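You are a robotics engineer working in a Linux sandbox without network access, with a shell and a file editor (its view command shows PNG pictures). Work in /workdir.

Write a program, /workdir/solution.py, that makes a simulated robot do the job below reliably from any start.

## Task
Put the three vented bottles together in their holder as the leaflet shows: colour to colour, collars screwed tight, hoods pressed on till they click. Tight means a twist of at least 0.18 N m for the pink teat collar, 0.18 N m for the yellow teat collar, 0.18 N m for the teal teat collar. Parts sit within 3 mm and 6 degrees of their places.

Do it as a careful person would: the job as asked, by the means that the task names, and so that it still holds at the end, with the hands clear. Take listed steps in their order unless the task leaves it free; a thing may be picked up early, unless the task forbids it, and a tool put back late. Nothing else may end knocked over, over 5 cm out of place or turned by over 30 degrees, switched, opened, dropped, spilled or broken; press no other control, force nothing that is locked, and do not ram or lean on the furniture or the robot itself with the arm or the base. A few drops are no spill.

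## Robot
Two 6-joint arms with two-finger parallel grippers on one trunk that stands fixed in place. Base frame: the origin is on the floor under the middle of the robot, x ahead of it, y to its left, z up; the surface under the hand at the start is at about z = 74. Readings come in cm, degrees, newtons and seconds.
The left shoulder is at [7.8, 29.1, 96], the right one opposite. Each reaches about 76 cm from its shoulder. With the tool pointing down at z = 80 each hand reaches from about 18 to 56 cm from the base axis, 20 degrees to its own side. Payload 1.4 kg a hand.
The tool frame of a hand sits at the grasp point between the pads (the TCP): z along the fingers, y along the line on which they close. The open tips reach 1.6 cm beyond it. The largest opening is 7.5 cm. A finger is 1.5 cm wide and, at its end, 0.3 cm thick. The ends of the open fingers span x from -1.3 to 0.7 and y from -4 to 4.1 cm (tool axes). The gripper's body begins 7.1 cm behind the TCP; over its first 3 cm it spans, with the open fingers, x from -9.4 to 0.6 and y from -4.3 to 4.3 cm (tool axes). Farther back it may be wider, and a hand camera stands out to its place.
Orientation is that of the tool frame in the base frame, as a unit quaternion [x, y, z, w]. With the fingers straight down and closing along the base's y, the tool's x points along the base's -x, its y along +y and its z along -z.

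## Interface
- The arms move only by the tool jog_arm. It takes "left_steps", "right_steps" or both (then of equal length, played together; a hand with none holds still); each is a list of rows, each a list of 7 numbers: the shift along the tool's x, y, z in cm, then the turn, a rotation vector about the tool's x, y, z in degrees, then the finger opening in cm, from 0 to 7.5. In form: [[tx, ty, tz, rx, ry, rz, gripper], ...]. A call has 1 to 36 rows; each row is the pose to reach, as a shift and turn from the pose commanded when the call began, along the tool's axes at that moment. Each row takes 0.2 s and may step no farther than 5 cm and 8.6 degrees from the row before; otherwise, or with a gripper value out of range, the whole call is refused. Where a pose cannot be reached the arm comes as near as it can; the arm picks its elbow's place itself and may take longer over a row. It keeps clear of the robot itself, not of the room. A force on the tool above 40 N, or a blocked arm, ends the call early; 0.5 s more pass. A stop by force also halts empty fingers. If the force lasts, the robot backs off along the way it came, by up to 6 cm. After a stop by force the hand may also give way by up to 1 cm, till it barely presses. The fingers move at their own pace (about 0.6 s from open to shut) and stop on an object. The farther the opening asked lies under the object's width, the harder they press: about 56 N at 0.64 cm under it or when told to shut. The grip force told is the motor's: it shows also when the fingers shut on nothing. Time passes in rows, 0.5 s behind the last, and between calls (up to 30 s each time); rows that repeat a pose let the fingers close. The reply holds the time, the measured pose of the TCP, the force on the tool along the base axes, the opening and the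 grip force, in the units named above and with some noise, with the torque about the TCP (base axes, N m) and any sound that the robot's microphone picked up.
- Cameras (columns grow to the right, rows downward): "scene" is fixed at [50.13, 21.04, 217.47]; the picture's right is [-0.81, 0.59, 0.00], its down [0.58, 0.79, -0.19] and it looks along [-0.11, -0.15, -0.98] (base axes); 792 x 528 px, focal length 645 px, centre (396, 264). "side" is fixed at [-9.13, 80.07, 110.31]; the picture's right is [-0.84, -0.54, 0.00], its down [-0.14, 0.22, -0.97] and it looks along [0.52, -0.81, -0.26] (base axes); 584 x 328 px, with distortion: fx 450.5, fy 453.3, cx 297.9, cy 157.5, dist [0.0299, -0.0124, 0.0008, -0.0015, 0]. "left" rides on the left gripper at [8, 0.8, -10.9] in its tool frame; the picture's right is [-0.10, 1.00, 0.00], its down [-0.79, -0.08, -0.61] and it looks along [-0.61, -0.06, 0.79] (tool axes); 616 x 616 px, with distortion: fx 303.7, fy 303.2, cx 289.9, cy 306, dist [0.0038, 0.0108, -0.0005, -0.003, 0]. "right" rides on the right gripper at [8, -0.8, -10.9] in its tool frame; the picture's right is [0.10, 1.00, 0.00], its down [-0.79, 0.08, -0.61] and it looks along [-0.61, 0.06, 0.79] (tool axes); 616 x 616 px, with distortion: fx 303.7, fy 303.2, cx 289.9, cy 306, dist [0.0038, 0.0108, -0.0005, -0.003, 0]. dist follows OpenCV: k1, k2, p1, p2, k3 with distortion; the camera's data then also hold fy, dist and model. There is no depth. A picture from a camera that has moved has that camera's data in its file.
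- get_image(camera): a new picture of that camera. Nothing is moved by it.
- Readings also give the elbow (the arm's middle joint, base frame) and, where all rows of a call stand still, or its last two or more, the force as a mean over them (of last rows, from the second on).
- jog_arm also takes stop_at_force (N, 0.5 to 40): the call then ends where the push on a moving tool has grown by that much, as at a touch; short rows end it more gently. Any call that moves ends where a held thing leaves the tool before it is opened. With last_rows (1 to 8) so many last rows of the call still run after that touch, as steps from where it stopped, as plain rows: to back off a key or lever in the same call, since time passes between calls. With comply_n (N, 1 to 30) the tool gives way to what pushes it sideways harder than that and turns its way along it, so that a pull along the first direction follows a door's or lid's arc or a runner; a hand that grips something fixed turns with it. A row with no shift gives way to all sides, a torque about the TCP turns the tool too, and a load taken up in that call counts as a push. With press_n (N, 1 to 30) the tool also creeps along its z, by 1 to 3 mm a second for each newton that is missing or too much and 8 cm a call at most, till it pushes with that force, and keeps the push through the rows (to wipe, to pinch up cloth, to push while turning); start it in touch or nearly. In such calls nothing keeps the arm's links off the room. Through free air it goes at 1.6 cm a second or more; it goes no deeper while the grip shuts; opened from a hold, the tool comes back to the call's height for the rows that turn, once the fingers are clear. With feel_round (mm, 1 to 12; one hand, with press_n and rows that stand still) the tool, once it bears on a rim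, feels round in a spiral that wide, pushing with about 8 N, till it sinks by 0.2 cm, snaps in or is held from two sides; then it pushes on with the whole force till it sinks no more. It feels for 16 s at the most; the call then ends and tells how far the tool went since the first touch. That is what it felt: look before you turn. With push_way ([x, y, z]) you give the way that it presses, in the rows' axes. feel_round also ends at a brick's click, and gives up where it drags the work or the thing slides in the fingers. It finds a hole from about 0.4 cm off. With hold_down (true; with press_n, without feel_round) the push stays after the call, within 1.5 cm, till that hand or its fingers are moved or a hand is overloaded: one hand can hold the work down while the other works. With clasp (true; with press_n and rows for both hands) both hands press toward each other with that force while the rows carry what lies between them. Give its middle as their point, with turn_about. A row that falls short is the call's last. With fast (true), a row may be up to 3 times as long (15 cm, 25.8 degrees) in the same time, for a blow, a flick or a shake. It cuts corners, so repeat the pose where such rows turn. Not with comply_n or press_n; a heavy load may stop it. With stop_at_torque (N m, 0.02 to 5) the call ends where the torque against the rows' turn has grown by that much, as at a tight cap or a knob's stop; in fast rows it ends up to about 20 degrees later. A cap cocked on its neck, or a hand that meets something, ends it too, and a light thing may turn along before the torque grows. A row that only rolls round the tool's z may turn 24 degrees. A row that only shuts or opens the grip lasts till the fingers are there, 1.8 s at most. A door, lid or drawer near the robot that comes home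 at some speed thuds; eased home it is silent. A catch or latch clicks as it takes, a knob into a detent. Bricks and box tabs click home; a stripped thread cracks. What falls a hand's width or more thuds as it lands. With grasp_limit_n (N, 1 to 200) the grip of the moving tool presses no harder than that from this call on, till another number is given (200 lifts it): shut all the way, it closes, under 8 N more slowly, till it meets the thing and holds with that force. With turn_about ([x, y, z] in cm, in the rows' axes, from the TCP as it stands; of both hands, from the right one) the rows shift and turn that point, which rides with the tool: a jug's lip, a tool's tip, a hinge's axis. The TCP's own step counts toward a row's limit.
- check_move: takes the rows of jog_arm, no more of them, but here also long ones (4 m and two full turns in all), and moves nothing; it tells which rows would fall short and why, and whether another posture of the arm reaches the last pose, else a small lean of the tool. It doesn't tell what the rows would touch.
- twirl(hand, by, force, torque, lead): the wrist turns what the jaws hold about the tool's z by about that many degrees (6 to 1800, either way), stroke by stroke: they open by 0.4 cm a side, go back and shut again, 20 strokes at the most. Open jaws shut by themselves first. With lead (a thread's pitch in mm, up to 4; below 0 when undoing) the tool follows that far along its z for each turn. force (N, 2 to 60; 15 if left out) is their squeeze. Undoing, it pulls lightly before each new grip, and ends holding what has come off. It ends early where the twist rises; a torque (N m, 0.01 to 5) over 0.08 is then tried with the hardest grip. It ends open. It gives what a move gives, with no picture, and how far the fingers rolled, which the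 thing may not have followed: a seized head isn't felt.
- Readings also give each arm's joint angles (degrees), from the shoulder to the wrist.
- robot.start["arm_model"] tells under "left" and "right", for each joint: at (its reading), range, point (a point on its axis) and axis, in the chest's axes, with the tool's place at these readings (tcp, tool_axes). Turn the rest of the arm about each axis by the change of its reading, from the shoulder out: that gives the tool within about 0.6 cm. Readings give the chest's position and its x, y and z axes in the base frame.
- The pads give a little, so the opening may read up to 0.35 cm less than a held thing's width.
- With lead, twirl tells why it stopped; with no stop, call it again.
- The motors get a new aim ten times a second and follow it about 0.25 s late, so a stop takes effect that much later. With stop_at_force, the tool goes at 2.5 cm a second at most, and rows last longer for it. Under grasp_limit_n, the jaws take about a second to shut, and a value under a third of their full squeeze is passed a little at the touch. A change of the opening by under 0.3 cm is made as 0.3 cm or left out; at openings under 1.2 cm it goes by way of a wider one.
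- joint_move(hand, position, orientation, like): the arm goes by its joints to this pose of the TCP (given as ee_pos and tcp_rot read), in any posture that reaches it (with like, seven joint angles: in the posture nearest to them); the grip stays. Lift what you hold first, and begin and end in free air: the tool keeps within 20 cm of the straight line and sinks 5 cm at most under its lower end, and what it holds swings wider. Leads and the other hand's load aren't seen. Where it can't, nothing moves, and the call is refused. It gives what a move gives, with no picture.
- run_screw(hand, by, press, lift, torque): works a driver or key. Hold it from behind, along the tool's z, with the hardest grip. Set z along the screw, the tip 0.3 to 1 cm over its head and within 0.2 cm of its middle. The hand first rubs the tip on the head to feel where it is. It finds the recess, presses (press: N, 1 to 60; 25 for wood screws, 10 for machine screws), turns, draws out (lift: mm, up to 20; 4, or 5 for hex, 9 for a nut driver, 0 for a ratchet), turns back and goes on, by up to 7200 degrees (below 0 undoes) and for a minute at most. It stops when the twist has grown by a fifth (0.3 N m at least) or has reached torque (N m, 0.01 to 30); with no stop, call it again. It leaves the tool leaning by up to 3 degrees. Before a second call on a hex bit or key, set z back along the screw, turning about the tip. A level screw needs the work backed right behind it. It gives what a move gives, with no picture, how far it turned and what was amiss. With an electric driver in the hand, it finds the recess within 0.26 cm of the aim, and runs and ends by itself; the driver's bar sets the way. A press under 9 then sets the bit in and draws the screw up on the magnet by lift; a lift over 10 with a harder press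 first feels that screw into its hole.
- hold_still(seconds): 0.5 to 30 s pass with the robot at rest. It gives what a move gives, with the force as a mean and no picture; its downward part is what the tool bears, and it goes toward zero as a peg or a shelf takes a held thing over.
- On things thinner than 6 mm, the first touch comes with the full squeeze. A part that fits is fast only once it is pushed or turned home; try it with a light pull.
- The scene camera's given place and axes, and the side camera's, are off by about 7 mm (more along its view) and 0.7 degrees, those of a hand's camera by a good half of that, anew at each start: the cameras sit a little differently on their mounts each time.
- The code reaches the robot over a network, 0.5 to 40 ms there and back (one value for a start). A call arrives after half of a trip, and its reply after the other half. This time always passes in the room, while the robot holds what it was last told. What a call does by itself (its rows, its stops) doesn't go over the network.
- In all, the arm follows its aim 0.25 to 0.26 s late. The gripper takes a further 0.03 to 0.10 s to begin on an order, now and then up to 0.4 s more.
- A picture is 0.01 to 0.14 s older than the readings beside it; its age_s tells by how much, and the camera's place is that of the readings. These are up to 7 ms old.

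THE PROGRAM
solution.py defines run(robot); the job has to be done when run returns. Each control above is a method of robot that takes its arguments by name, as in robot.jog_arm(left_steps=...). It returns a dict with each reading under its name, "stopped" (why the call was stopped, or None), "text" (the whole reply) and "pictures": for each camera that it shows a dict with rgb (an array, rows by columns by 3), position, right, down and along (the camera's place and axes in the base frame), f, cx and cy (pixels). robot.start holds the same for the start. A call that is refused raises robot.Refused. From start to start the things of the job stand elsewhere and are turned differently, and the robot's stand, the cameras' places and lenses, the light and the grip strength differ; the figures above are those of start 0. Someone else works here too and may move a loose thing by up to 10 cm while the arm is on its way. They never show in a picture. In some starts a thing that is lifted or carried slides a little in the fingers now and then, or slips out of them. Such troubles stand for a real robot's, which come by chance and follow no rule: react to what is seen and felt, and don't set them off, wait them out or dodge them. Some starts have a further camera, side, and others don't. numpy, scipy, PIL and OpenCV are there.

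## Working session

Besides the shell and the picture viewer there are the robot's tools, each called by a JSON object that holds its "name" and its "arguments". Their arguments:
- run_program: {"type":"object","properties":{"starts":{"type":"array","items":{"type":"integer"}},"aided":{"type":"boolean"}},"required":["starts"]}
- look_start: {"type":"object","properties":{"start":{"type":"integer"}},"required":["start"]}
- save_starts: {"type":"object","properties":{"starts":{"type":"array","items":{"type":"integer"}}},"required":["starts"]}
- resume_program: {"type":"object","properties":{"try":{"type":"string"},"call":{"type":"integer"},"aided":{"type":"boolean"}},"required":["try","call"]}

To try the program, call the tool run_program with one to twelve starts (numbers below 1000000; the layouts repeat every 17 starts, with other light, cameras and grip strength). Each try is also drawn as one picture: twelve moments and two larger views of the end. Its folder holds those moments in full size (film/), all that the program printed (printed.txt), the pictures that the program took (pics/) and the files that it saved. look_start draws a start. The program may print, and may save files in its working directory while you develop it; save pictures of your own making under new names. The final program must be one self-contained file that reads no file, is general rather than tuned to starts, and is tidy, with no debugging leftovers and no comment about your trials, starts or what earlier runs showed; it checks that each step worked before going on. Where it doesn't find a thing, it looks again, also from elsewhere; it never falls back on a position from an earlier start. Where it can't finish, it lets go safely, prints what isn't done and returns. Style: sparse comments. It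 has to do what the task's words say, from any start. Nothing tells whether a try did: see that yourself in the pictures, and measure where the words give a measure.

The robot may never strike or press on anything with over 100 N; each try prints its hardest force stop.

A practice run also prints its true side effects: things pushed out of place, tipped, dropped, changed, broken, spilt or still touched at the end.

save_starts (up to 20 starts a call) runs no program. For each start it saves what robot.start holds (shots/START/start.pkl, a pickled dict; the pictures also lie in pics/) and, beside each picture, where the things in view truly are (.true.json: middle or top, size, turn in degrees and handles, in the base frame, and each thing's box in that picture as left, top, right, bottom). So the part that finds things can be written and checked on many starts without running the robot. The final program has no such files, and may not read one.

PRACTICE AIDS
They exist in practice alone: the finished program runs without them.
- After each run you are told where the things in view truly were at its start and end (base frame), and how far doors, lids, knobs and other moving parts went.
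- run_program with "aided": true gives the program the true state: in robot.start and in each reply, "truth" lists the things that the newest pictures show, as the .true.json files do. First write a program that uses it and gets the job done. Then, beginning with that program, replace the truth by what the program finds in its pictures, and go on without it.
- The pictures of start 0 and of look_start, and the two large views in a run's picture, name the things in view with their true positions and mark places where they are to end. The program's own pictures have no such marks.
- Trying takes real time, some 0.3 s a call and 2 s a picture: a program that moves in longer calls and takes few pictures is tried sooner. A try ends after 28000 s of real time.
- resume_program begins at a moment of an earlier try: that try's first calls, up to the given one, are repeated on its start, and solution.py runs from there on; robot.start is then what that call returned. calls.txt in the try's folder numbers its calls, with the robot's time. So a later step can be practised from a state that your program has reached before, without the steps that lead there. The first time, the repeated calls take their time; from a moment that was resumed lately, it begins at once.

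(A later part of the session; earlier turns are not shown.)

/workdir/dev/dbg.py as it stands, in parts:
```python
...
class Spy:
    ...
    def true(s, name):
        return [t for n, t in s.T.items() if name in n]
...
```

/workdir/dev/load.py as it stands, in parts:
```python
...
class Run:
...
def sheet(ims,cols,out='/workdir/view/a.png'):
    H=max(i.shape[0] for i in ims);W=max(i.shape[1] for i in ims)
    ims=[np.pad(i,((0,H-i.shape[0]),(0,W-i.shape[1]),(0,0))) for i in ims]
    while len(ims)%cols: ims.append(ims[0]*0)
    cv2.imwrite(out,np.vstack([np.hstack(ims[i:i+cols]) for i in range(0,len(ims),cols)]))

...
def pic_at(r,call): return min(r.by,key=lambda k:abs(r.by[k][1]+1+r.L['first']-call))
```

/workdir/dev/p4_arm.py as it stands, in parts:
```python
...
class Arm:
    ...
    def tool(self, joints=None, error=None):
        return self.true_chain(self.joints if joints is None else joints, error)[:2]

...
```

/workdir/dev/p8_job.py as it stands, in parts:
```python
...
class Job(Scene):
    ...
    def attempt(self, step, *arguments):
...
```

```bash
cd /workdir; cat dev/t_seat.py dev/dbg.py dev/load.py | head -220; ls runs/039_start106 | head -30; ls runs/039_start106/pics | sed -n '1,400p' | tr '\n' ' ' | cut -c1-3000
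```

```text
exec(open('/workdir/dev/load.py').read())
exec(open('/workdir/dev/dbg.py').read().replace('def run(','def _run(').replace('def note(','def _note('))
def at(r,call):
    n=pic_at(r,call); i=r.by[n][1]; name,kw,rep,st=r.log[i]
    g=object.__new__(Job); g.__dict__.update(restore(st['rig']))
    for p in g.parts.values(): p.profile=p.kind.profile
    for a in g.arms: a.__dict__.setdefault('barred',[])
    class S: pass
    global SPY
    SPY=S(); SPY.V=rep.get('truth',[]); SPY.T=r.truth(n); SPY.rig=g; SPY.true=lambda name:[t for k,t in SPY.T.items() if name in k]
    pic=dict(rep['pictures'][kw['camera']]); pic['rgb']=cv2.imread(r.by[n][0])[...,::-1]; v=View(pic); v.raw=pic['rgb']
    arm=getattr(g,kw['camera'],None)
    if arm: arm.mark(v)
    return g,arm,v
def over(v,p,col):
    ax=upright(p.axis); return [(v.project(e[0]@ax.T+p.foot),col) for e in contour(p.profile,p.paint,ax.T@(v.position-p.foot))]


import pickle, time, traceback, base64, zlib
np.set_printoptions(precision=2, suppress=True, linewidth=220)
LOG = []
STATE = None
FIRST = 0
NOTES = None
def note(*a):
    print(f'[{len(LOG)+FIRST}]', *[round(float(v),2) if isinstance(v,(float,np.floating)) else str(v).replace('np.float64','') for v in a], file=NOTES, flush=True)
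def snapshot(rig):
    return pickle.dumps({k: v for k, v in rig.__dict__.items() if k not in ('robot', 'heard')})
class Spy:
    def __init__(s, robot):
        s.robot = robot; s.start = robot.start; s.Refused = robot.Refused; s.rig=None
        s.T = {}; s.V = []; s.take(robot.start); s.marks = {}
    def take(s, r):
        for t in r.get('truth', []): s.T[t['name']] = dict(t, at=len(LOG))
        if r['pictures']: s.V = r.get('truth', [])
    def __getattr__(s, name):
        def f(**kw):
            r = getattr(s.robot, name)(**kw)
            s.take(r)
            lite = {k: v for k, v in r.items() if k != 'pictures'}
            lite['pictures'] = {c: {k: v for k, v in p.items() if k != 'rgb'} for c, p in r['pictures'].items()}
            st = None if s.rig is None else {a.name: dict(aim=a.aim.copy(), joints=a.joints.copy(), error=a.error.copy(), mount=a.mount, opening=a.opening) for a in s.rig.arms}
            if st: st['holder'] = s.rig.holder; st['rig'] = snapshot(s.rig) if name == 'get_image' else None
            LOG.append((name, kw, lite, st))
            ex = [l for l in r['text'].split('\n') if not l.startswith(('left_','right_','chest','time','left joints','right joints','taken','every row','stops so far'))]
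            if ex: note(name, *[e[:60] + e[e.find('(row'):][:110] if name == 'check_move' else e for e in ex])
            return r
        return f
    def true(s, name):
        return [t for n, t in s.T.items() if name in n]
    def tell(s, *names):
        for n in names:
            for t in s.true(n): note('   TRUE', t['name'], t['centre'], 'yaw', t['yaw'], 'tilt', t['tilt'], t['foot_top_z'], '' if t['at'] == len(LOG) - 1 else 'OLD')
    def mark(s, tag):
        s.marks[tag] = (len(LOG) + FIRST, snapshot(s.rig)); note('MARK', tag)
def dump(spy):
    pickle.dump(dict(start=START, log=LOG, holder=spy.rig.holder, marks=spy.marks, first=FIRST), open('log.pkl', 'wb'))
def show(arm, tag=''):
    p, R = arm.tool()
    note(tag, arm.name, 'p', p, 'qerr', arm.joints - arm.aim, 'F', arm.force, 'T', arm.torque, 'w', arm.opening, arm.squeeze)
class _U(pickle.Unpickler):
    def find_class(s, m, n):
        return globals()[n] if n in ('Arm', 'Part') else super().find_class(m, n)
class _P(pickle.Pickler):
    pass
def snapshot(rig):
    def plain(v):
        if type(v).__name__ in ('Arm', 'Part'): return ('__obj__', type(v).__name__, id(v), plain({k: x for k, x in v.__dict__.items() if k != 'sights'}))
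        if isinstance(v, dict): return {k: plain(x) for k, x in v.items()}
        if isinstance(v, (list, tuple)): return type(v)(plain(x) for x in v)
        return v
    return pickle.dumps(plain({k: v for k, v in rig.__dict__.items() if k not in ('robot', 'heard') and not callable(v)}))
def restore(data):
    seen = {}
    def make(v):
        if isinstance(v, tuple) and len(v) == 4 and isinstance(v[0], str) and v[0] == '__obj__':
            if v[2] not in seen:
                o = seen[v[2]] = object.__new__(globals()[v[1]]); o.__dict__.update(make(v[3]))
            return seen[v[2]]
        if isinstance(v, dict): return {k: make(x) for k, x in v.items()}
        if isinstance(v, (list, tuple)): return type(v)(make(x) for x in v)
        return v
    return make(pickle.loads(data))
def run(robot):
    global START, SPY, NOTES
    NOTES = open('notes.txt', 'w')
    SPY = spy = Spy(robot); START = dict(robot.start)
    if STATE:
        rig = object.__new__(RIG); rig.__dict__.update(restore(zlib.decompress(base64.b64decode(STATE)))); rig.robot = spy; rig.heard = ''
        START = None; rig.__dict__.setdefault('overhead', True)
        for p in rig.parts.values(): p.__dict__.setdefault('last', None)
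        for a in rig.arms: a.__dict__.setdefault('barred', []); a.__dict__.setdefault('adrift', False); a.__dict__.setdefault('span', a.opening); a.parking = (np.array([28.0, a.side * 40, 101]), attitude(a.side * 20, 5))
    else: rig = RIG(spy)
    spy.rig = rig
    try: experiment(rig, spy)
    except Exception: print(traceback.format_exc()[-700:]); note(traceback.format_exc())
    finally: dump(spy)
RIG = globals().get('Job', Rig)

NAMES = {'bottle': '%s vented bottle', 'collar': '%s teat collar', 'hood': '%s bottle hood', 'vent': 'vent tube%.0s'}
def truth_of(part):
    c = [t for t in SPY.V if t['name'] == NAMES[part.name] % part.colour]
    return min(c, key=lambda t: np.linalg.norm(part.point(part.height / 2) - t['centre'])) if c and part.foot is not None else None
def off(part, seat=None):
    t = truth_of(part)
    if not t: return ''
    h = SPY.true('holder')[0]
    if seat is not None:
        b = [x for x in SPY.V if x['name'] == NAMES['bottle'] % part.colour]
        ref = b[0]['centre'][:2] if b and part.name != 'bottle' else on_holder([*h['centre'][:2], h['yaw']], [HOLE_AT[part.colour], 0, 0])[:2]
        return f"TRUE miss {np.array(t['centre'][:2]) - ref} tilt {t['tilt']} foot {t['foot_top_z'][0]}"
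    g = SPY.rig.holder
    p = on_holder([*h['centre'][:2], h['yaw']], (part.point(part.height / 2) - on_holder(g, [0, 0, 0])) @ rot([0, 0, g[2]]))
    return f"ERR {p - t['centre']} tilt {t['tilt']}"
def turns(collar):
    if not SPY.T: return ''
    SPY.get_image(camera='scene' if not SIDE else 'side')
    c, b = [SPY.true(NAMES[n] % collar.colour)[0] for n in ('collar', 'bottle')]
    return f"TRUE rel {wrap(c['yaw'] - b['yaw'])} bottle {b['yaw']} {b['centre']} tilt {b['tilt']} dz {c['centre'][2] - b['centre'][2]:.1f} age {len(LOG) - 1 - c['at']} {len(LOG) - 1 - b['at']}"
SIDE = False
def mark(tag): SPY.mark(tag)

def inspect(part):
    SPY.get_image(camera='scene')
    for t in SPY.V:
        if t['name'] == NAMES[part.name] % part.colour: note('   TRUE', t['name'], t['centre'], 'yaw', t['yaw'], 'tilt', t['tilt'], t['foot_top_z'])
    for a in SPY.rig.arms: show(a)
import glob,pickle,sys,os
for f in sorted(glob.glob('/workdir/dev/p[0-9]_*.py')): exec(compile(open(f).read(),f,'exec'))
np.set_printoptions(precision=2, suppress=True, linewidth=220)
def note(*a): print(*a)
class Run:
    def __init__(s,d):
        s.d=d if '/' in d else glob.glob(f'/workdir/runs/{d}*')[0]; s.L=pickle.load(open(s.d+'/log.pkl','rb')); s.log=s.L['log']; s.start=s.L['start'] or next(x for x in (pickle.load(open(f,'rb'))['start'] for f in sorted(glob.glob('/workdir/runs/*_start%s/log.pkl'%s.d.split('start')[-1]))) if x)
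        s.files=sorted((f for f in glob.glob(s.d+'/pics/*.png') if not os.path.basename(f).startswith('000')),key=lambda f:int(os.path.basename(f).split('_')[0]))
        s.idx=[i for i,l in enumerate(s.log) if l[0]=='get_image']
        s.files=s.files[len(s.files)-len(s.idx):]
        s.arms={n:Arm(n,s.start) for n in ('left','right')}
        s.by={int(os.path.basename(f).split('_')[0]):(f,i) for f,i in zip(s.files,s.idx)}
    def truth(s,n=None):
        T={t['name']:t for t in s.start.get('truth',[])}
        for l in s.log[:(s.by[n][1]+1 if n else 0)]:
            T.update({t['name']:t for t in l[2].get('truth',[])})
        return T
    def view(s,n,final=True):
        f,i=s.by[n]; name,kw,r,st=s.log[i]; cam=kw['camera']
        pic=dict(r['pictures'][cam]); pic['rgb']=cv2.imread(f)[...,::-1]
        if cam in s.arms:
            a=s.arms[cam]; k=s.log[-1][3][cam] if final else st[cam]
            a.joints=st[cam]['joints']; a.error=k['error']; a.mount=k['mount']; a.opening=st[cam]['opening']
            v=View(pic); a.mark(v); v.arm=a; v.tool=a.tool()
        else: v=View(pic)
        v.raw=pic['rgb']
        return v
def draw(v,items,centre=None,half=80,S=5):
    im=cv2.resize(np.ascontiguousarray(v.raw[...,::-1]),None,fx=S,fy=S,interpolation=cv2.INTER_CUBIC)
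    im=(255*(im/255.)**0.7).astype(np.uint8)
    for px,col in items:
        for p in px: cv2.circle(im,tuple(np.round((p+.5)*S-.5).astype(int).clip(-9999,9999).tolist()),1,col,-1)
    if centre is not None:
        im=np.pad(im,((half*S,)*2,(half*S,)*2,(0,0))); c=np.round(centre*S).astype(int).clip(0,[im.shape[1]-2*half*S,im.shape[0]-2*half*S])
        im=im[c[1]:c[1]+2*half*S,c[0]:c[0]+2*half*S]
    return im
def sheet(ims,cols,out='/workdir/view/a.png'):
    H=max(i.shape[0] for i in ims);W=max(i.shape[1] for i in ims)
    ims=[np.pad(i,((0,H-i.shape[0]),(0,W-i.shape[1]),(0,0))) for i in ims]
    while len(ims)%cols: ims.append(ims[0]*0)
    cv2.imwrite(out,np.vstack([np.hstack(ims[i:i+cols]) for i in range(0,len(ims),cols)]))

def off(*a): return ''
def mark(*a): pass
def turns(*a): return ''
def pic_at(r,call): return min(r.by,key=lambda k:abs(r.by[k][1]+1+r.L['first']-call))
calls.txt
film
film.png
log.pkl
notes.txt
pics
printed.txt
solution.py
000_left.json 000_left.png 000_right.json 000_right.png 000_scene.json 000_scene.png 000_side.json 000_side.png 007_scene.json 007_scene.png 008_scene.json 008_scene.png 010_left.json 010_left.png 015_left.json 015_left.png 018_left.json 018_left.png 020_left.json 020_left.png 023_left.json 023_left.png 025_left.json 025_left.png 028_left.json 028_left.png 030_left.json 030_left.png 035_right.json 035_right.png 038_right.json 038_right.png 040_right.json 040_right.png 043_right.json 043_right.png 045_right.json 045_right.png 048_right.json 048_right.png 050_right.json 050_right.png 054_scene.json 054_scene.png 057_right.json 057_right.png 061_right.json 061_right.png 065_right.json 065_right.png 066_scene.json 066_scene.png 072_left.json 072_left.png 075_left.json 075_left.png 079_left.json 079_left.png 083_left.json 083_left.png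 092_left.json 092_left.png 095_right.json 095_right.png 1010_left.json 1010_left.png 1015_scene.json 1015_scene.png 1023_right.json 1023_right.png 1026_left.json 1026_left.png 1030_right.json 1030_right.png 1031_left.json 1031_left.png 1037_right.json 1037_right.png 1038_left.json 1038_left.png 103_left.json 103_left.png 1043_right.json 1043_right.png 104_right.json 104_right.png 1050_right.json 1050_right.png 1053_left.json 1053_left.png 1056_right.json 1056_right.png 1057_left.json 1057_left.png 1062_right.json 1062_right.png 1063_left.json 1063_left.png 1068_right.json 1068_right.png 1102_left.json 1102_left.png 1108_scene.json 1108_scene.png 1116_right.json 1116_right.png 1119_left.json 1119_left.png 111_left.json 111_left.png 1125_right.json 1125_right.png 1126_left.json 1126_left.png 112_right.json 112_right.png 1132_right.json 1132_right.png 1133_left.json 1133_left.png 1139_right.json 1139_right.png 1140_left.json 1140_left.png 1145_right.json 1145_right.png 1152_right.json 1152_right.png 1155_left.json 1155_left.png 1160_right.json 1160_right.png 1161_left.json 1161_left.png 1168_right.json 1168_right.png 1169_left.json 1169_left.png 1174_right.json 1174_right.png 1188_right.json 1188_right.png 1191_right.json 1191_right.png 1198_right.json 1198_right.png 119_left.json 119_left.png 1201_left.json 1201_left.png 1207_right.json 1207_right.png 1208_left.json 1208_left.png 120_right.json 120_right.png 1214_right.json 1214_right.png 1215_left.json 1215_left.png 1220_right.json 1220_right.png 1234_right.json 1234_right.png 126_left.json 126_left.png 135_left.json 135_left.png 138_right.json 138_right.png 142_left.json 142_left.png 143_right.json 143_right.png 149_left.json 149_left.png 150_right.json 150_right.png 156_left.json 156_left.png 164_left.json 164_left.png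 167_right.json 167_right.png 172_left.json 172_left.png 173_right.json 173_right.png 179_left.json 179_left.png 180_right.json 180_right.png 186_left.json 186_left.png 189_left.json 189_left.png 197_left.json 197_left.png 201_right.json 201_right.png 204_left.json 204_left.png 205_right.json 205_right.png 211_left.json 211_left.png 212_right.json 212_righ
```

```bash
cd /workdir; grep -n -B6 -A6 "left the tool" runs/039_start103/notes.txt | cut -c1-220; cat > dev/t_a.py <<'E'
exec(open('/workdir/dev/t_seat.py').read())
r=Run('039_start106')
for i,l in enumerate(r.log):
    if 294<=i<=302: print(i+1,l[0],len(l[1].get('left_steps',[])),l[2]['time'],l[2].get('left_ee_pos'),l[2].get('left_width'),[x for x in l[2]['text'].split('\n') if 'heard' in x or 'stopped' in x])
print(np.array(r.log[298][1]['left_steps'])[:10])
ims=[]
for n in sorted(r.by):
    if 270<=n<=345:
        print(n,r.by[n][0]); 
for n in (276,300,309,312):
    k=pic_at(r,n); im=cv2.imread(r.by[k][0]); 
    if 'scene' in r.by[k][0]: im=cv2.resize(im[100:400,250:550],(616,616))
    ims.append(im)
    print(k,[ (t['name'],t['centre'],t['tilt']) for t in r.log[r.by[k][1]][2]['truth'] if 'pink' in t['name'] or 'holder' in t['name']])
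sheet(ims,2)
E
python3 dev/t_a.py
```

```text
195-[167] MARK install vent yellow
196-[167]    plan vent for the yellow bottle left [ 1.08 21.02 25.    0.  ] -8.9 46.34
197-[168]       way right [ 28. -40. 101.] 101 [(0.0)]
198-[170]       way left [51.39 22.68 88.35] 91 [(0.0)]
199-[172]    pick vent for the yellow bottle [ 0.56  0.11 -0.14] 0.76 ERR [-0.09  0.87 -0.12] tilt 0
200-[173]       settle [ 0.06 -0.01  0.08] [0. 0. 0. 0. 0. 0.]
201:[175] jog_arm stopped in row 2 (left hand): the held thing left the tool; the commanded pose is now the measured one
202-[175]    grip [ 0.24 -0.12  0.09] 1.68
203-[178]       way left [46.32 -1.28 98.5 ] 98 [(0.0)]
204-[180]       holder [-0.03  0.18 -0.04] 0.95
205-[180]       stack yellow [ 0.13 -0.05 -0.13] [ 0.01 -0.    1.  ] 0.79 ERR [ 0.01 -0.03 -0.14] tilt 0
206-[182]       way right [ 35.94 -10.83 100.5 ] 101 [(0.0)]
207-[182]    watch right [ 35.94 -10.83 100.5 ] 45.25 45.0 vs -38.16 0.37 0.0
295 jog_arm 2 481.5 [42.05, 8.01, 86.31] 4.34 []
296 jog_arm 25 487.0 [42.14, 8.02, 86.25] 4.34 []
297 jog_arm 9 489.4 [42.03, 8.47, 91.21] 4.34 []Traceback (most recent call last):
  File "/workdir/dev/t_a.py", line 4, in <module>
    if 294<=i<=302: print(i+1,l[0],len(l[1].get('left_steps',[])),l[2]['time'],l[2].get('left_ee_pos'),l[2].get('left_width'),[x for x in l[2]['text'].split('\n') if 'heard' in x or 'stopped' in x])
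                                                                  ~~~~^^^^^^^^
KeyError: 'time'
```

View /workdir/view/a.png

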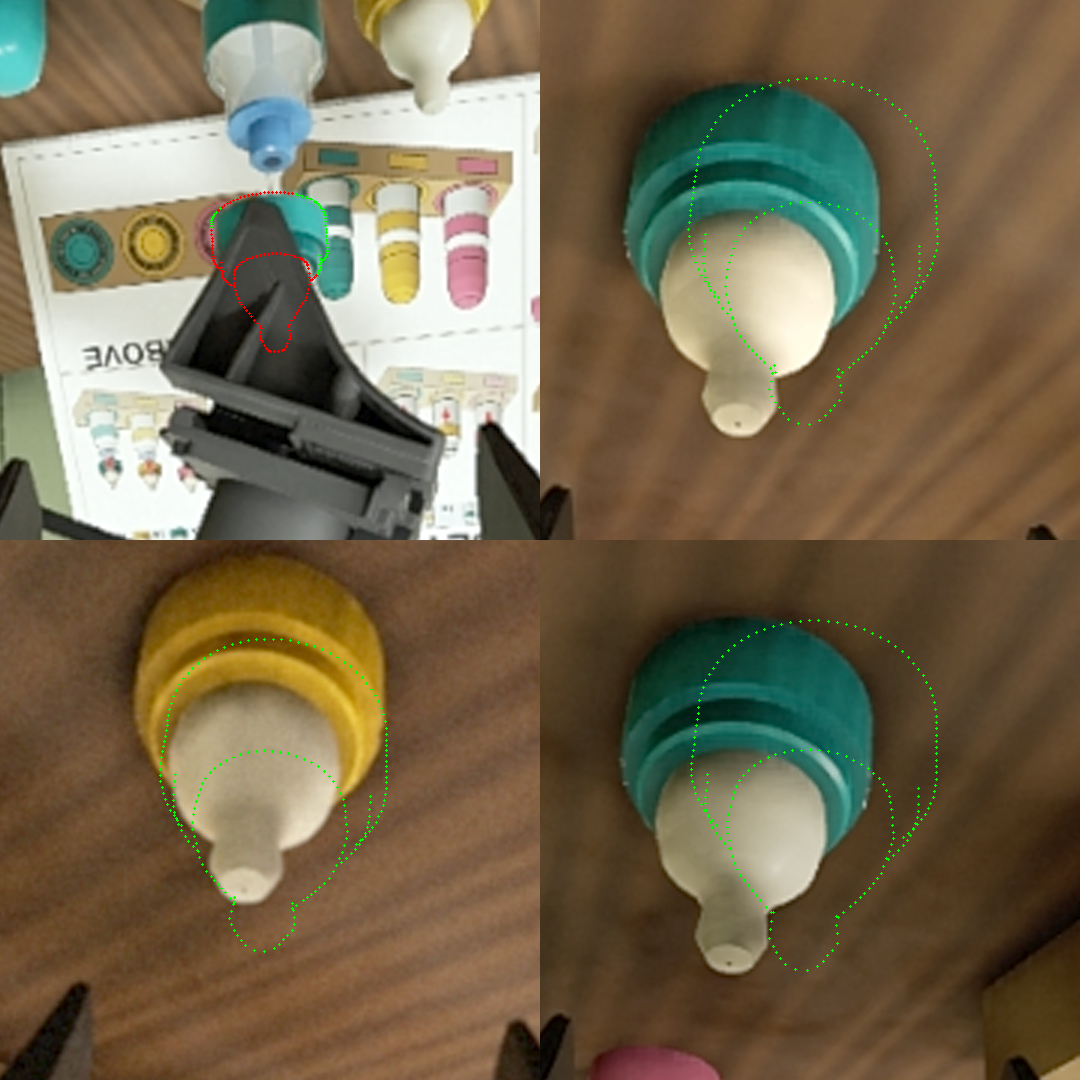

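```bash
cd /workdir; sed -i "s/l\[2\]\['time'\]/l[2].get('time')/" dev/t_a.py; python3 dev/t_a.py
```

```text
295 jog_arm 2 481.5 [42.05, 8.01, 86.31] 4.34 []
296 jog_arm 25 487.0 [42.14, 8.02, 86.25] 4.34 []
297 jog_arm 9 489.4 [42.03, 8.47, 91.21] 4.34 []
298 check_move 15 None None None []
299 jog_arm 16 491.6 [42.23, 8.71, 102.48] 0.0 ['stopped in row 7 (left hand): the held thing left the tool; the commanded pose is now the measured one']
300 get_image 0 None None None []
301 jog_arm 2 492.6 [42.23, 8.71, 102.47] 0.0 []
302 jog_arm 2 493.9 [42.21, 8.72, 102.44] 7.44 []
303 joint_move 0 494.8 [42.11, 8.72, 97.95] 7.44 []
[[  0.     0.     0.     0.     0.     0.     0.  ]
 [ -0.67   0.06  -1.7    0.     0.01  -0.     0.  ]
 [ -1.56   0.13  -3.95   0.01   0.01  -0.     0.  ]
 [ -2.52   0.22  -6.36   0.16   0.25  -0.05   0.  ]
 [ -3.16   0.32  -7.79   0.81   1.25  -0.28   0.  ]
 [ -3.87   0.41  -9.47   0.81   1.26  -0.28   0.  ]
 [ -3.87   0.41  -9.47   0.81   1.26  -0.28   0.  ]
 [ -3.81  -1.01 -10.06  -1.52   0.6   -3.97   0.  ]
 [ -3.52  -2.28 -10.24  -2.93   0.43  -8.37   0.  ]
 [ -3.12  -3.79 -10.49  -4.63   0.22 -13.67   0.  ]]
274 /workdir/runs/039_start106/pics/274_left.png
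275 /workdir/runs/039_start106/pics/275_right.png
281 /workdir/runs/039_start106/pics/281_right.png
284 /workdir/runs/039_start106/pics/284_right.png
287 /workdir/runs/039_start106/pics/287_right.png
295 /workdir/runs/039_start106/pics/295_right.png
298 /workdir/runs/039_start106/pics/298_left.png
301 /workdir/runs/039_start106/pics/301_right.png
302 /workdir/runs/039_start106/pics/302_left.png
308 /workdir/runs/039_start106/pics/308_right.png
309 /workdir/runs/039_start106/pics/309_left.png
314 /workdir/runs/039_start106/pics/314_left.png
341 /workdir/runs/039_start106/pics/341_scene.png
314 [('bottle holder', [46.0, 1.9, 75.8], 0), ('pink vented bottle', [42.0, 8.9, 80.3], 0), ('pink teat collar', [42.0, 8.9, 87.5], 0), ('pink bottle hood', [51.0, -18.3, 76.3], 0)]
341 [('bottle holder', [46.0, 1.9, 75.8], 0), ('pink vented bottle', [38.9, 10.7, 82.9], 0), ('pink teat collar', [38.9, 10.7, 89.5], 0), ('pink bottle hood', [51.0, -18.3, 76.3], 0)]
350 [('bottle holder', [46.0, 1.9, 75.8], 0), ('pink vented bottle', [38.9, 10.7, 82.9], 0), ('pink teat collar', [38.9, 10.7, 89.5], 0), ('pink bottle hood', [51.0, -18.3, 76.3], 0)]
353 [('bottle holder', [46.0, 1.9, 75.8], 0), ('pink vented bottle', [38.9, 10.7, 82.9], 0), ('pink teat collar', [38.9, 10.7, 89.5], 0), ('pink bottle hood', [51.0, -18.3, 76.3], 0)]
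```

View /workdir/view/a.png

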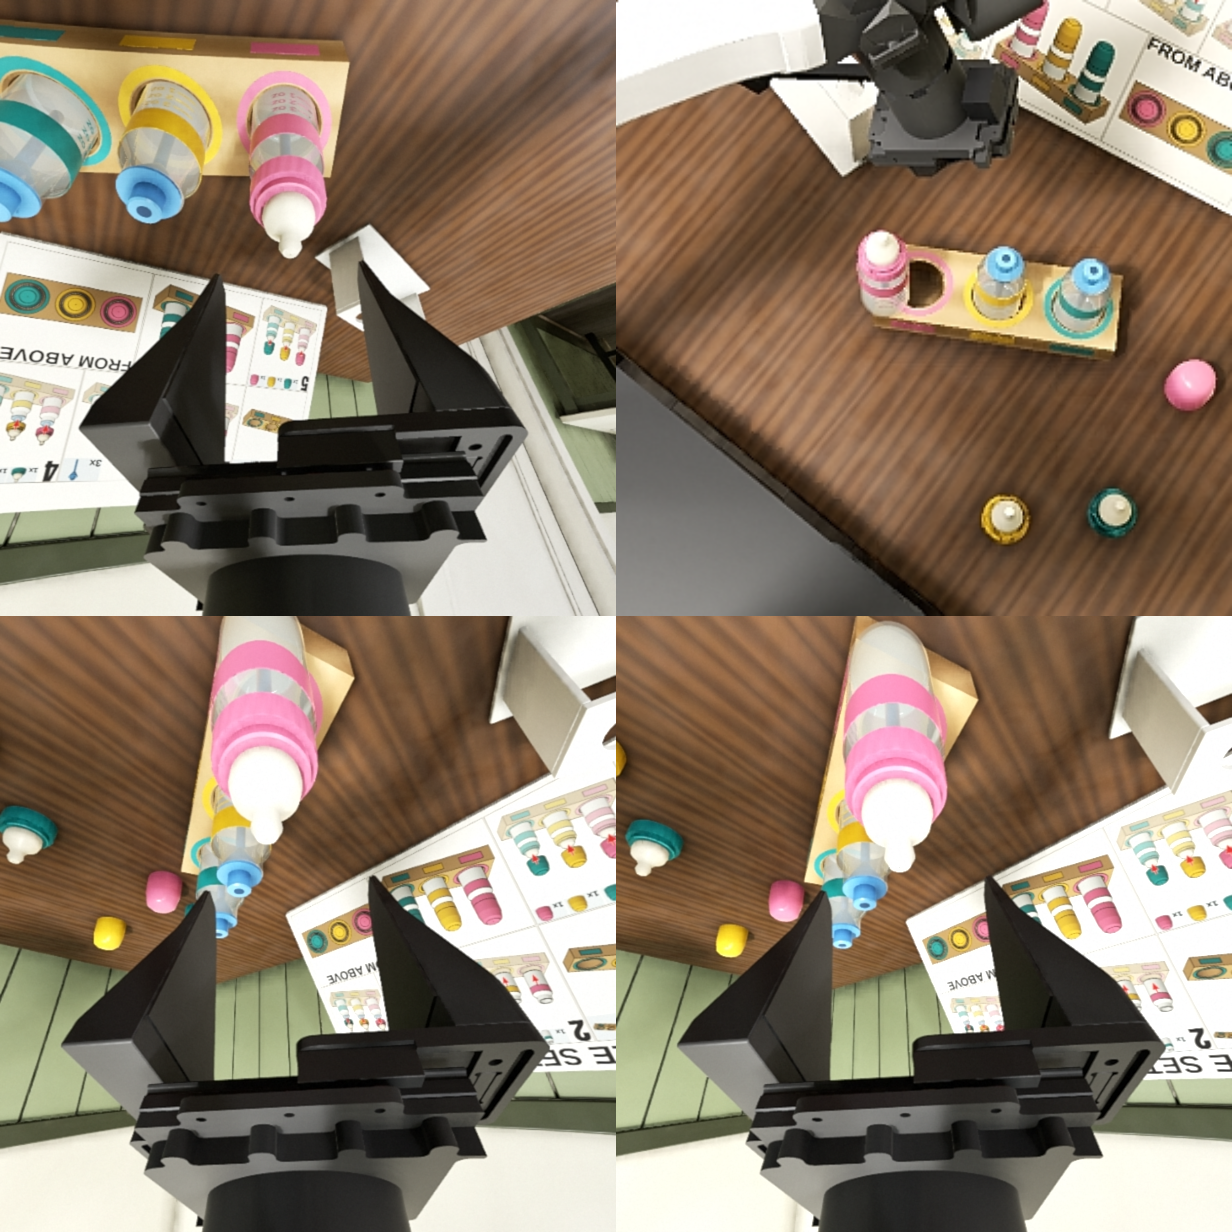

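```bash
cd /workdir/dev; cat mk.sh main.py x_slip.py; cat t_sum.py; grep -n -B8 -A8 "left the tool" ../runs/033_start78/notes.txt | grep -v settle | cut -c1-200 | head -40; grep -l "left the tool" ../runs/*/notes.txt; grep -h "left the tool" ../runs/0[23]*/notes.txt | cut -c1-100
```

```text
#!/bin/sh
# mk.sh exp.py [run mark]
cd /workdir/dev; cat p[0-9]_*.py dbg.py $1 > ../solution.py
if [ -n "$2" ]; then python3 - "$2" "$3" >> ../solution.py <<'EOP'
import sys,glob,pickle,zlib,base64
d=glob.glob(f'/workdir/runs/{sys.argv[1]}*')[0]; n,s=pickle.load(open(d+'/log.pkl','rb'))['marks'][sys.argv[2]]
print(f"\nSTATE={base64.b64encode(zlib.compress(s)).decode()!r}\nFIRST={n}"); print('resume',d,'call',n,file=sys.stderr)
EOP
fi
python3 -m py_compile ../solution.py; date
def experiment(g, spy):
    if STATE:
        g.prepare = g.explore = lambda: None
    g.perform()
def experiment(g, spy):
    g.prepare = g.explore = lambda: None
    plan = {('bottle','pink'):3, ('bottle','yellow'):4, ('bottle','teal'):'seat', ('vent','pink'):8, ('vent','yellow'):6,
            ('collar','pink'):3, ('collar','yellow'):4, ('collar','teal'):'seat', ('hood','pink'):3, ('hood','yellow'):4, ('hood','teal'):1,
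            ('stack','pink'):2.5, ('stack','yellow'):3.5, ('stack','teal'):5}
    rise, lower = g.rise, g.lower
    def key(arm):
        p = arm.held
        return p and ('stack' if p.kind is BOTTLE and len(g.stack(p.colour)) > 1 else p.name, p.colour)
    def drop(arm):
        note('INJECT', key(arm), plan.pop(key(arm)))
        g.call('jog_arm', **{arm.name + '_steps': [[0,0,0,0,0,0,min(arm.opening + 0.9, 7.5)]] * 4})
        g.play(arm, [arm.goal] * 5)
    def rise2(arm, height, *a):
        h = plan.get(key(arm))
        if h and h != 'seat':
            rise(arm, h, *a); drop(arm); height -= h
        if height > 0: rise(arm, height, *a)
    def lower2(arm):
        if plan.get(key(arm)) == 'seat': drop(arm)
        return lower(arm)
    g.rise, g.lower = rise2, lower2
    g.perform()
import sys,glob,re,numpy as np
for d in sorted(glob.glob(f'/workdir/runs/{sys.argv[1]}_*')):
    L=open(d+'/notes.txt').read().split('\n'); s=d.split('start')[-1]
    for k,l in enumerate(L):
        m=re.match(r'\[(\d+)\] +held (.*?) \[(.*?)\]',l)
        if 'TROUBLE' in l or 'check_move' in l or 'jog_arm' in l and 'heard' not in l or 'moved' in l or 'Traceback' in l or m and abs(float(m[3].split()[2]))>0.4: print(s,l[:190])
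        m=re.search(r'cramped \[(.*)\]',l)
        if m and min(map(float,re.findall(r'[\d.]+',m[1])))>1.5: print(s,l[:170])
        m=re.match(r'\[(\d+)\] +grip \[(.*?)\] (\S+)',l)
        if m and (2.2<float(m[3])<3.6 or float(m[3])<1.2): print(s,l)
        m=re.match(r'\[(\d+)\] +(pick|check|meet|stack) .*\] (\S+ )?(0\.\d+) ERR',l)
        if m and float(m[4])<0.52: print(s,l[:150])
445-[453]    stroke 140.0 [-0.   -0.16 -0.11] [-0.03 -0.05  0.01]
446-[457]    stroke 280.0 [ 0.33 -0.19  0.22] [-0.01 -0.03  0.02]
447-[461]    stroke 420.0 [ 0.17 -0.1  -0.17] [-0.02 -0.06  0.06]
448-[465]    stroke 560.0 [ 0.23 -0.17 -0.24] [-0.05  0.01  0.06]
449-[469]    stroke 660.0 [ 0.19  0.01 -0.47] [ 0.03 -0.06  0.04]
450-[469] MARK run down teal
451:[470] jog_arm stopped in row 9 (right hand): the held thing left the tool; the commanded pose is now the measured one
452:[470] TROUBLE the right hand stopped short: stopped in row 9 (right hand): the held thing left the tool; the commanded pose is now the measured one
453-[471]    TRUE teal teat collar [41.8, -4.5, 86.9] yaw 55.0 tilt 0 [84.3, 89.5]
454-[471]  left p [ 28.04  40.1  101.  ] qerr [ 0.13  0.24 -0.35  0.42  0.18  0.24] F [ 1.4 -0.2  0.7] T [-0.02  0.03  0.03] w 7.48 0.0
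455-[471]  right p [40.63 -5.73 90.62] qerr [0. 0. 0. 0. 0. 0.] F [ 0.8  0.4 -0.3] T [-0.04 -0.06  0.  ] w 1.05 41.6
456-[475]       way right [ 28. -40. 101.] cramped [(0.3), (0.5), (0.4), (0.4), (0.6), (1.6), (1.7)]
457-[476]       way right [ 28. -40. 101.] cramped [(0.3), (0.5), (0.4), (0.4), (0.6), (1.6), (1.7)]
458-[479] MARK install bottle teal
459-[481]       way right [ 33. -10. 101.] 101 [(0.0)]
460-[483]       at teal bottle None [] 
../runs/026_start55/notes.txt
../runs/032_start68/notes.txt
../runs/032_start70/notes.txt
../runs/032_start71/notes.txt
../runs/032_start72/notes.txt
../runs/033_start78/notes.txt
../runs/033_start85/notes.txt
../runs/034_start78/notes.txt
../runs/039_start103/notes.txt
../runs/039_start106/notes.txt
[159] jog_arm stopped in row 1 (left hand): the held thing left the tool; the commanded pose is now 
[173] jog_arm stopped in row 1 (left hand): the held thing left the tool; the commanded pose is now 
[141] jog_arm head pan, tilt: [1.4, 62.0] stopped in row 1 (left hand): the held thing left the tool
[171] jog_arm stopped in row 1 (left hand): the held thing left the tool; the commanded pose is now 
[126] jog_arm stopped in row 2 (left hand): the held thing left the tool; the commanded pose is now 
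[470] jog_arm stopped in row 9 (right hand): the held thing left the tool; the commanded pose is now
[470] TROUBLE the right hand stopped short: stopped in row 9 (right hand): the held thing left the t
[139] jog_arm stopped in row 1 (left hand): the held thing left the tool; the commanded pose is now 
[470] jog_arm stopped in row 9 (right hand): the held thing left the tool; the commanded pose is now
[470] TROUBLE the right hand stopped short: stopped in row 9 (right hand): the held thing left the t
[175] jog_arm stopped in row 2 (left hand): the held thing left the tool; the commanded pose is now 
[299] jog_arm stopped in row 7 (left hand): the held thing left the tool; the commanded pose is now 
[299] TROUBLE the left hand stopped short: stopped in row 7 (left hand): the held thing left the too
```

```bash
cd /workdir; grep -v settle runs/039_start96/notes.txt | sed -n '/\[40[0-9]\]/,/\[432\]/p' | cut -c1-220 | head -50;  grep -v settle runs/039_start96/notes.txt | sed -n '/\[48[0-9]\]/,/\[600\]/p' | cut -c1-220 | grep -v " way \|holder\| at " | head -70
```

```text
[400]       holder [-0.12 -0.17 -0.23] 0.76
[401]       side holder [0.16 0.06 0.  ] 0.87
[401]       held yellow bottle [ 0.02  0.   -0.01] [-0.12 -0.24] [1.68, 1.58] ERR [ 0.05  0.01 -0.06] tilt 1
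[401]    over yellow bottle [0.03 0.22] -0.15 0.23 TRUE miss [0.  0.2] tilt 1 foot 78.5
[403]       holder [-0.02  0.   -0.05] 0.77
[404]       side holder [0.17 0.05 0.  ] 0.88
[404]       held yellow bottle [ 0.02  0.   -0.01] [ 0.24 -0.23] [1.68, 1.58] ERR [ 0.08 -0.01 -0.07] tilt 1
[404]    over yellow bottle [0.06 0.02] -0.06 0.45 TRUE miss [0. 0.] tilt 1 foot 78.6
[405]    down [-0.07  0.13] -0.14 [0.6 0.5 1. ]
[406]    down [-0.12  0.01] -0.09 [-0.4  0.6  1.2]
[410]       holder [ 0.1  -0.    0.13] 0.91
[411]       side holder [0.12 0.11 0.  ] 0.95
[411]    check yellow bottle [-0.09  0.03  0.1 ] 0.31 0.79 ERR [0.   0.03 0.09] tilt 0
[411]    check yellow bottle [ 0.04  0.07 -0.11] 1.28 0.89 ERR [ 0.12  0.07 -0.12] tilt 0
[411] MARK install collar teal
[411]    plan teal collar right [ 6.61 83.   25.    1.  ] 22.46 17.5
[412]       way left [ 28.  40. 101.] 101 [(0.0)]
[414]       way right [ 23.1  -23.86  82.26] 108 [(0.0), (0.0), (0.0), (0.0), (0.0), (0.0), (0.0), (0.0)]
[416]    pick teal collar [-0.25 -0.14 -0.02] 0.85 ERR [-0.42  0.32 -0.04] tilt 0
[418] jog_arm right hand out of reach, approached as far as the arm can: row 1 (row 1: the arm would meet the robot's body; short by 0.3 cm and 0.0 degrees)
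[418] TROUBLE the right hand stopped short: out of reach
[419]    TRUE teal teat collar [22.6, -22.8, 76.6] yaw 0.0 tilt 0 [74.0, 79.2]
[419]  left p [ 28.    40.03 101.04] qerr [ 0.44  0.76 -0.67 -0.25 -0.27 -0.18] F [ 1.5 -0.2  0.6] T [-0.05 -0.06 -0.01] w 7.5 0.1
[419]  right p [ 22.71 -23.95  80.89] qerr [0. 0. 0. 0. 0. 0.] F [1.2 1.3 1.3] T [-0.03  0.01 -0.01] w 7.5 0.1
[423]       way right [ 28. -40. 101.] 101 [(0.0)]
[424]       way right [ 28. -40. 101.] 101 [(0.0)]
[426] MARK install collar teal
[426]    plan teal collar right [11.18 72.69 15.    1.  ] 22.36 17.22
[427]       way right [ 22.75 -23.99  82.3 ] 107 [(0.2), (0.2), (0.2), (0.0)]
[429]    pick teal collar [-0.03 -0.    0.02] 0.87 ERR [-0.46  0.32 -0.02] tilt 0
[431] jog_arm right hand out of reach, approached as far as the arm can: row 1 (row 1: the arm would meet the robot's body; short by 0.6 cm and 0.0 degrees)
[431] TROUBLE the right hand stopped short: out of reach
[432]    TRUE teal teat collar [22.6, -22.8, 76.6] yaw 0.0 tilt 0 [74.0, 79.2]
[480]    pick pink hood [-0.05 -0.06 -0.17] 0.94 ERR [-0.25  0.26 -0.17] tilt 0
[483]    grip [-0.09  0.01 -0.  ] 4.2
[487]       stack pink [-0.11 -0.04  0.12] [ 0. -0.  1.] 0.79 ERR [ 0.09 -0.09  0.11] tilt 0
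[489]    watch left [ 24.69  22.57 107.5 ] -40.19 45.0 vs 41.67 1.17 0.0
[491]       stack pink [0.01 0.02 0.02] [ 0. -0.  1.] 0.84 ERR [ 0.13 -0.05  0.01] tilt 0
[491]       held pink hood [-0.25 -0.    0.06] [ 0.   -0.11] [1.73, 1.61] ERR [ 0.12 -0.12 -0.08] tilt 0
[491]    over pink hood [-0.1  -0.32] 1.82 0.37 TRUE miss [-0.1 -0.3] tilt 0 foot 92.3
[495]       stack pink [-0.12 -0.06  0.18] [ 0. -0.  1.] 0.8 ERR [ 0.08 -0.1   0.17] tilt 0
[496]       stack pink [0.03 0.04 0.02] [ 0. -0.  1.] 0.85 ERR [ 0.12 -0.05  0.01] tilt 0
[496]       held pink hood [ 0.03  0.   -0.09] [-0.   -0.11] [1.69, 1.59] ERR [ 0.03 -0.13  0.03] tilt 0
[496]    over pink hood [0.03 0.07] 0.03 0.13 TRUE miss [0.1 0.1] tilt 0 foot 90.5
[497]    down [0.04 0.22] 0.19 [4.1 3.6 0.2]
[498]    down [0.08 0.36] 0.33 [3.8 4.  5.7]
[502]       stack pink [-0.09 -0.03  0.12] [ 0.01 -0.    1.  ] 0.81 ERR [ 0.09 -0.07  0.11] tilt 0
[503]       stack pink [ 0.05 -0.03 -0.05] [-0. -0.  1.] 0.84 ERR [ 0.19 -0.09 -0.06] tilt 0
[503]    check pink hood [0.14 0.49 0.33] 4.08 0.66 ERR [-0.05 -0.24  0.13] tilt 12
[503] TROUBLE the pink hood does not sit in its place
[504]    TRUE pink bottle hood [39.0, 12.4, 88.2] yaw 13.0 tilt 12 [85.3, 91.1]
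[504]  left p [ 24.44  22.5  107.46] qerr [ 0.06 -0.16  0.    0.16  0.67  0.82] F [ 0.4 -0.2  1.6] T [0.   0.03 0.04] w 7.5 0.0
[504]  right p [38.12 11.09 93.96] qerr [-0.1  -0.32  0.1  -0.08 -0.07 -0.17] F [-2.1 -4.4 -1.7] T [ 0.05 -0.01  0.  ] w 6.94 0.0
[513] MARK install hood yellow
[513]    plan yellow hood right [ 0.2  -6.68 25.    0.  ] -6.61 42.76
[516]    pick yellow hood [ 0.01 -0.06 -0.3 ] 0.99 ERR [-0.49 -0.1  -0.3 ] tilt 0
[519]    grip [-0.09  0.17 -0.1 ] 4.17
[523]       stack yellow [-0.09 -0.03  0.05] [0. 0. 1.] 0.78 ERR [ 0.01 -0.04  0.04] tilt 0
[524]    watch left [ 28.14  18.66 107.5 ] -61.04 45.0 vs 37.38 1.29 0.0
[526]       stack yellow [ 0.02 -0.06 -0.01] [-0. -0.  1.] 0.86 ERR [ 0.03 -0.08 -0.02] tilt 0
[526]       held yellow hood [-0.24 -0.    0.09] [ 0.   -0.13] [1.65, 1.55] ERR [ 0.07  0.03 -0.05] tilt 1
[526]    over yellow hood [-0.14 -0.05] 1.35 0.37 TRUE miss [-0.2 -0.1] tilt 1 foot 91.9
[528]       stack yellow [-0.07 -0.03  0.02] [0. 0. 1.] 0.76 ERR [ 0.01 -0.03  0.01] tilt 0
[529]       stack yellow [-0.01 -0.02  0.03] [ 0. -0.  1.] 0.85 ERR [ 0.02 -0.04  0.02] tilt 0
[529]       held yellow hood [ 0.02 -0.    0.02] [ 0.   -0.11] [1.62, 1.52] ERR [ 0.04 -0.05 -0.08] tilt 0
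[529]    over yellow hood [ 0.01 -0.02] 0.02 0.05 TRUE miss [0. 0.] tilt 0 foot 90.5
[530]    down [-0.01 -0.  ] 0.1 [-0.5  0.4  2. ]
[531]    down [-0.07 -0.05] 0.05 [-0.7 -1.   2.2]
[535]       stack yellow [-0.06 -0.03  0.07] [0.01 0.   1.  ] 0.76 ERR [-0.01 -0.04  0.06] tilt 0
[536]       stack yellow [ 0.01 -0.09 -0.05] [ 0. -0.  1.] 0.84 ERR [ 0.05 -0.12 -0.06] tilt 0
[536]    check yellow hood [-0.03 -0.    0.19] 0.23 0.74 ERR [ 0.02 -0.03  0.09] tilt 0
[536]    check yellow hood [0.01 0.07 0.08] 0.52 0.66 ERR [ 0.06  0.04 -0.02] tilt 0
[536] MARK press hood yellow
[541]       stack yellow [-0.09  0.01  0.1 ] [0. 0. 1.] 0.84 ERR [-0.01 -0.02  0.09] tilt 0
[546]    press 10 6.5 [ 1.1  0.2 10.2] [-0.01  0.12  0.03] False
[547]    press 10 9.0 [ 2.5 -1.4 14.6] [-0.05  0.11 -0.  ] False
[548]    press 10 11.5 [-2.   1.5 12.2] [-0.06  0.13 -0.02] False
[549] jog_arm heard: snap
[549]    press 10 14.0 [ 1.5 -0.1 18.7] [-0.1   0.11 -0.03] True
[553]       stack yellow [-0.03 -0.05 -0.02] [0. 0. 1.] 0.76 ERR [ 0.06 -0.06 -0.03] tilt 0
[553]    check yellow hood [-0.17  0.11  0.1 ] 1.82 0.72 ERR [-0.07  0.05  0.1 ] tilt 0
[553] MARK install hood pink
[553]    plan pink hood left [  0.48 -29.83  30.     0.  ] -29.45 37.36
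[556]       stack pink [-0.07 -0.01 -0.01] [ 0.   -0.01  1.  ] 0.81 ERR [ 0.15 -0.02 -0.02] tilt 0
[556]    check pink hood [0.22 0.62 0.14] 12.27 0.75 ERR [ 0.13 -0.   -0.08] tilt 12
[556] TROUBLE the pink hood does not sit in its place
[556]    plan pink hood left [  0.52 -39.58  30.     0.  ] -29.2 37.51
[559]    pick pink hood [-0.07 -0.03 -0.01] 0.74 ERR [ 0.06 -0.02 -0.09] tilt 12
[562]    grip [ 0.13 -0.18 -0.  ] 4.48
[566]       stack pink [-0.03 -0.02  0.01] [ 0. -0.  1.] 0.81 ERR [ 0.08 -0.03  0.  ] tilt 0
[567]    watch right [ 29.67   0.44 104.5 ] 51.53 45.0 vs -60.31 1.12 0.0
[569]       stack pink [-0.06  0.18  0.08] [-0.  0.  1.] 0.84 ERR [0.05 0.11 0.07] tilt 0
[569]       held pink hood [0.25 0.01 0.04] [ 0.01 10.92] [1.21, 1.11, 1.14, 0.97, 1.13] ERR [0.07 0.06 0.01] tilt 10
[569]    over pink hood [0.27 0.03] 1.51 0.01 TRUE miss [ 0.3 -0.1] tilt 10 foot 91.6
[575]       stack pink [-0.02 -0.01  0.02] [ 0. -0.  1.] 0.79 ERR [ 0.07 -0.03  0.01] tilt 0
[576]       stack pink [-0.07  0.1   0.14] [ 0. -0.  1.] 0.81 ERR [0.04 0.05 0.13] tilt 0
[576]       held pink hood [-0.07 -0.02 -0.09] [ 0.01 10.94] [1.5, 1.4] ERR [ 0.11  0.07 -0.1 ] tilt 10
[576]    over pink hood [-0.01  0.14] -0.1 0.41 TRUE miss [0. 0.] tilt 10 foot 90.0
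[577]    down [ 0.12 -0.01] -0.09 [0.9 1.4 0.8]
[578]    down [ 0.34 -0.46] 0.69 [-0.6 -1.   7.4]
[580]       stack pink [-0.   -0.03  0.01] [ 0. -0.  1.] 0.82 ERR [ 0.11 -0.05  0.  ] tilt 0
[581]       stack pink [-0.1  -0.03  0.11] [ 0. -0.  1.] 0.8 ERR [ 0.02 -0.09  0.1 ] tilt 0
[581]       held pink hood [0.02 0.   0.01] [ 0.01 10.94] [1.47, 1.35] ERR [ 0.09  0.1  -0.11] tilt 10
```

```bash
cd /workdir/dev; cat > x_lift.py <<'E'
def experiment(g, spy):
    arm = next(a for a in g.arms if a.held)
    colour = arm.held.colour
    def tell():
        spy.get_image(camera=arm.name)
        c = spy.true(colour + ' teat collar')[0]
        p, R = arm.tool()
        print('pinch', p + R[:, 2], 'w', arm.opening, arm.squeeze, 'collar', c['centre'], c['tilt'], 'above foot', (p + R[:, 2])[2] - c['foot_top_z'][0], 'F', arm.force)
    tell()
    for k in range(14):
        if not g.attempt(g.rise, arm, 1.25, 1.0): tell(); break
        tell()
E
./mk.sh x_lift.py 039_start106 "run down pink"
```

```text
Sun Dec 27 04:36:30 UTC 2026resume /workdir/runs/039_start106 call 296
```

{"name": "resume_program", "arguments": {"try": "runs/039_start106", "call": 296, "aided": true}}

```text
start 106: the program ran to its end; ended at 507 s after 29 calls; force stops 0; side effects: vb collar pink is still touched; picture: runs/040_start106/film.png
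truly, at the start (base frame, cm): bottle holder middle [46.0, 1.9, 75.8], turned -60.0 degrees; pink vented bottle middle [39.8, 20.4, 79.2], turned -75.0 degrees; vent tube middle [55.2, 36.4, 80.2], turned -105.0 degrees; yellow vented bottle middle [36.0, 28.1, 79.2], turned -82.0 degrees; vent tube middle [53.8, 31.1, 80.2], turned -105.0 degrees; teal vented bottle middle [28.3, 41.2, 79.2], turned -102.0 degrees; vent tube middle [52.3, 25.8, 80.2], turned -105.0 degrees; pink teat collar middle [31.4, -34.8, 76.6], turned 14.0 degrees; pink bottle hood middle [51.0, -18.3, 76.3], turned 9.0 degrees; yellow teat collar middle [29.1, -12.0, 76.6], turned -24.0 degrees; yellow bottle hood middle [52.4, -36.1, 76.3], turned -13.0 degrees; teal teat collar middle [36.0, -19.6, 76.6], turned 7.0 degrees; teal bottle hood middle [59.3, -21.5, 76.3], turned -23.0 degrees; drying stand middle [53.8, 31.1, 78.8], turned -105.0 degrees
truly, at the end (base frame, cm): bottle holder middle [46.0, 1.9, 75.8], turned -60.0 degrees; pink vented bottle middle [42.0, 9.6, 96.4], turned -139.0 degrees; vent tube middle [45.9, 1.9, 82.0], turned -125.0 degrees; yellow vented bottle middle [45.9, 2.0, 80.3], turned -82.0 degrees; vent tube middle [50.0, -5.0, 82.0], turned 164.0 degrees; teal vented bottle middle [49.9, -5.0, 80.3], turned 175.0 degrees; vent tube middle [42.0, 9.6, 98.2], turned -171.0 degrees; pink teat collar middle [42.0, 9.6, 103.0], turned -173.0 degrees; pink bottle hood middle [51.0, -18.3, 76.3], turned 9.0 degrees; yellow teat collar middle [29.1, -12.0, 76.6], turned -24.0 degrees; yellow bottle hood middle [52.4, -36.1, 76.3], turned -13.0 degrees; teal teat collar middle [36.0, -19.6, 76.6], turned 7.0 degrees; teal bottle hood middle [59.3, -21.5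, 76.3], turned -23.0 degrees; drying stand middle [53.7, 31.2, 78.8], turned -105.0 degrees; leaflet middle [76.4, 10.8, 87.3], turned -82.0 degrees
pinch [43.45  6.26 84.7 ] w 4.34 57.2 collar [41.9, 8.9, 86.8] 0 above foot 0.502285533900789 F [ 1.1 -2.   3. ]
pinch [43.5   6.31 85.84] w 4.34 56.9 collar [42.0, 9.0, 87.8] 0 above foot 0.6406653757378251 F [-0.1 -1.8 -2.4]
pinch [43.46  6.43 87.08] w 4.34 56.9 collar [41.9, 9.1, 89.1] 0 above foot 0.5848790438903961 F [-0.4 -0.7 -2.3]
pinch [43.36  6.74 88.27] w 4.34 56.6 collar [41.8, 9.4, 90.3] 0 above foot 0.5654860972727107 F [ 0.5 -0.4 -2.1]
pinch [43.34  6.75 89.56] w 4.34 56.6 collar [41.8, 9.5, 91.6] 0 above foot 0.6602545665165849 F [-0.3 -1.2 -2.3]
pinch [43.41  6.71 90.84] w 4.34 57.1 collar [41.8, 9.4, 92.8] 0 above foot 0.6404742315007326 F [-0.5  0.6 -2.9]
pinch [43.43  6.77 92.09] w 4.34 56.8 collar [41.8, 9.5, 94.1] 1 above foot 0.5872295240270944 F [ 0.2 -0.7 -2.9]
pinch [43.5   6.85 93.53] w 4.24 56.5 collar [41.9, 9.6, 94.2] 0 above foot 1.9257683065499691 F [-0.8  0.2 -2.2]
pinch [43.53  6.78 94.67] w 4.24 57.2 collar [41.9, 9.6, 95.3] 0 above foot 1.9719755867899806 F [-0.8  0.  -2.1]
pinch [43.5   6.81 95.99] w 4.24 56.3 collar [41.9, 9.6, 96.6] 0 above foot 1.9905722529938998 F [ 0.7  0.3 -2.1]
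pinch [43.49  6.81 97.22] w 4.24 55.9 collar [41.9, 9.6, 97.9] 0 above foot 1.9215350339886754 F [-2.   0.8 -2.8]
pinch [43.5   6.89 98.43] w 4.24 56.4 collar [41.9, 9.7, 99.2] 0 above foot 1.8329657374712127 F [-3.1  1.3 -2.7]
pinch [43.54  6.87 99.62] w 4.24 57.2 collar [41.9, 9.7, 100.3] 0 above foot 1.9225408243844555 F [-4.9  1.8 -2.4]
pinch [ 43.58   6.82 101.02] w 4.24 56.5 collar [42.0, 9.6, 101.7] 0 above foot 1.9199089156628872 F [-3.8  1.8 -3.2]
pinch [ 43.62   6.88 102.32] w 4.24 56.5 collar [42.0, 9.6, 103.0] 0 above foot 1.919747613632623 F [-2.9  0.7 -1.7]
```

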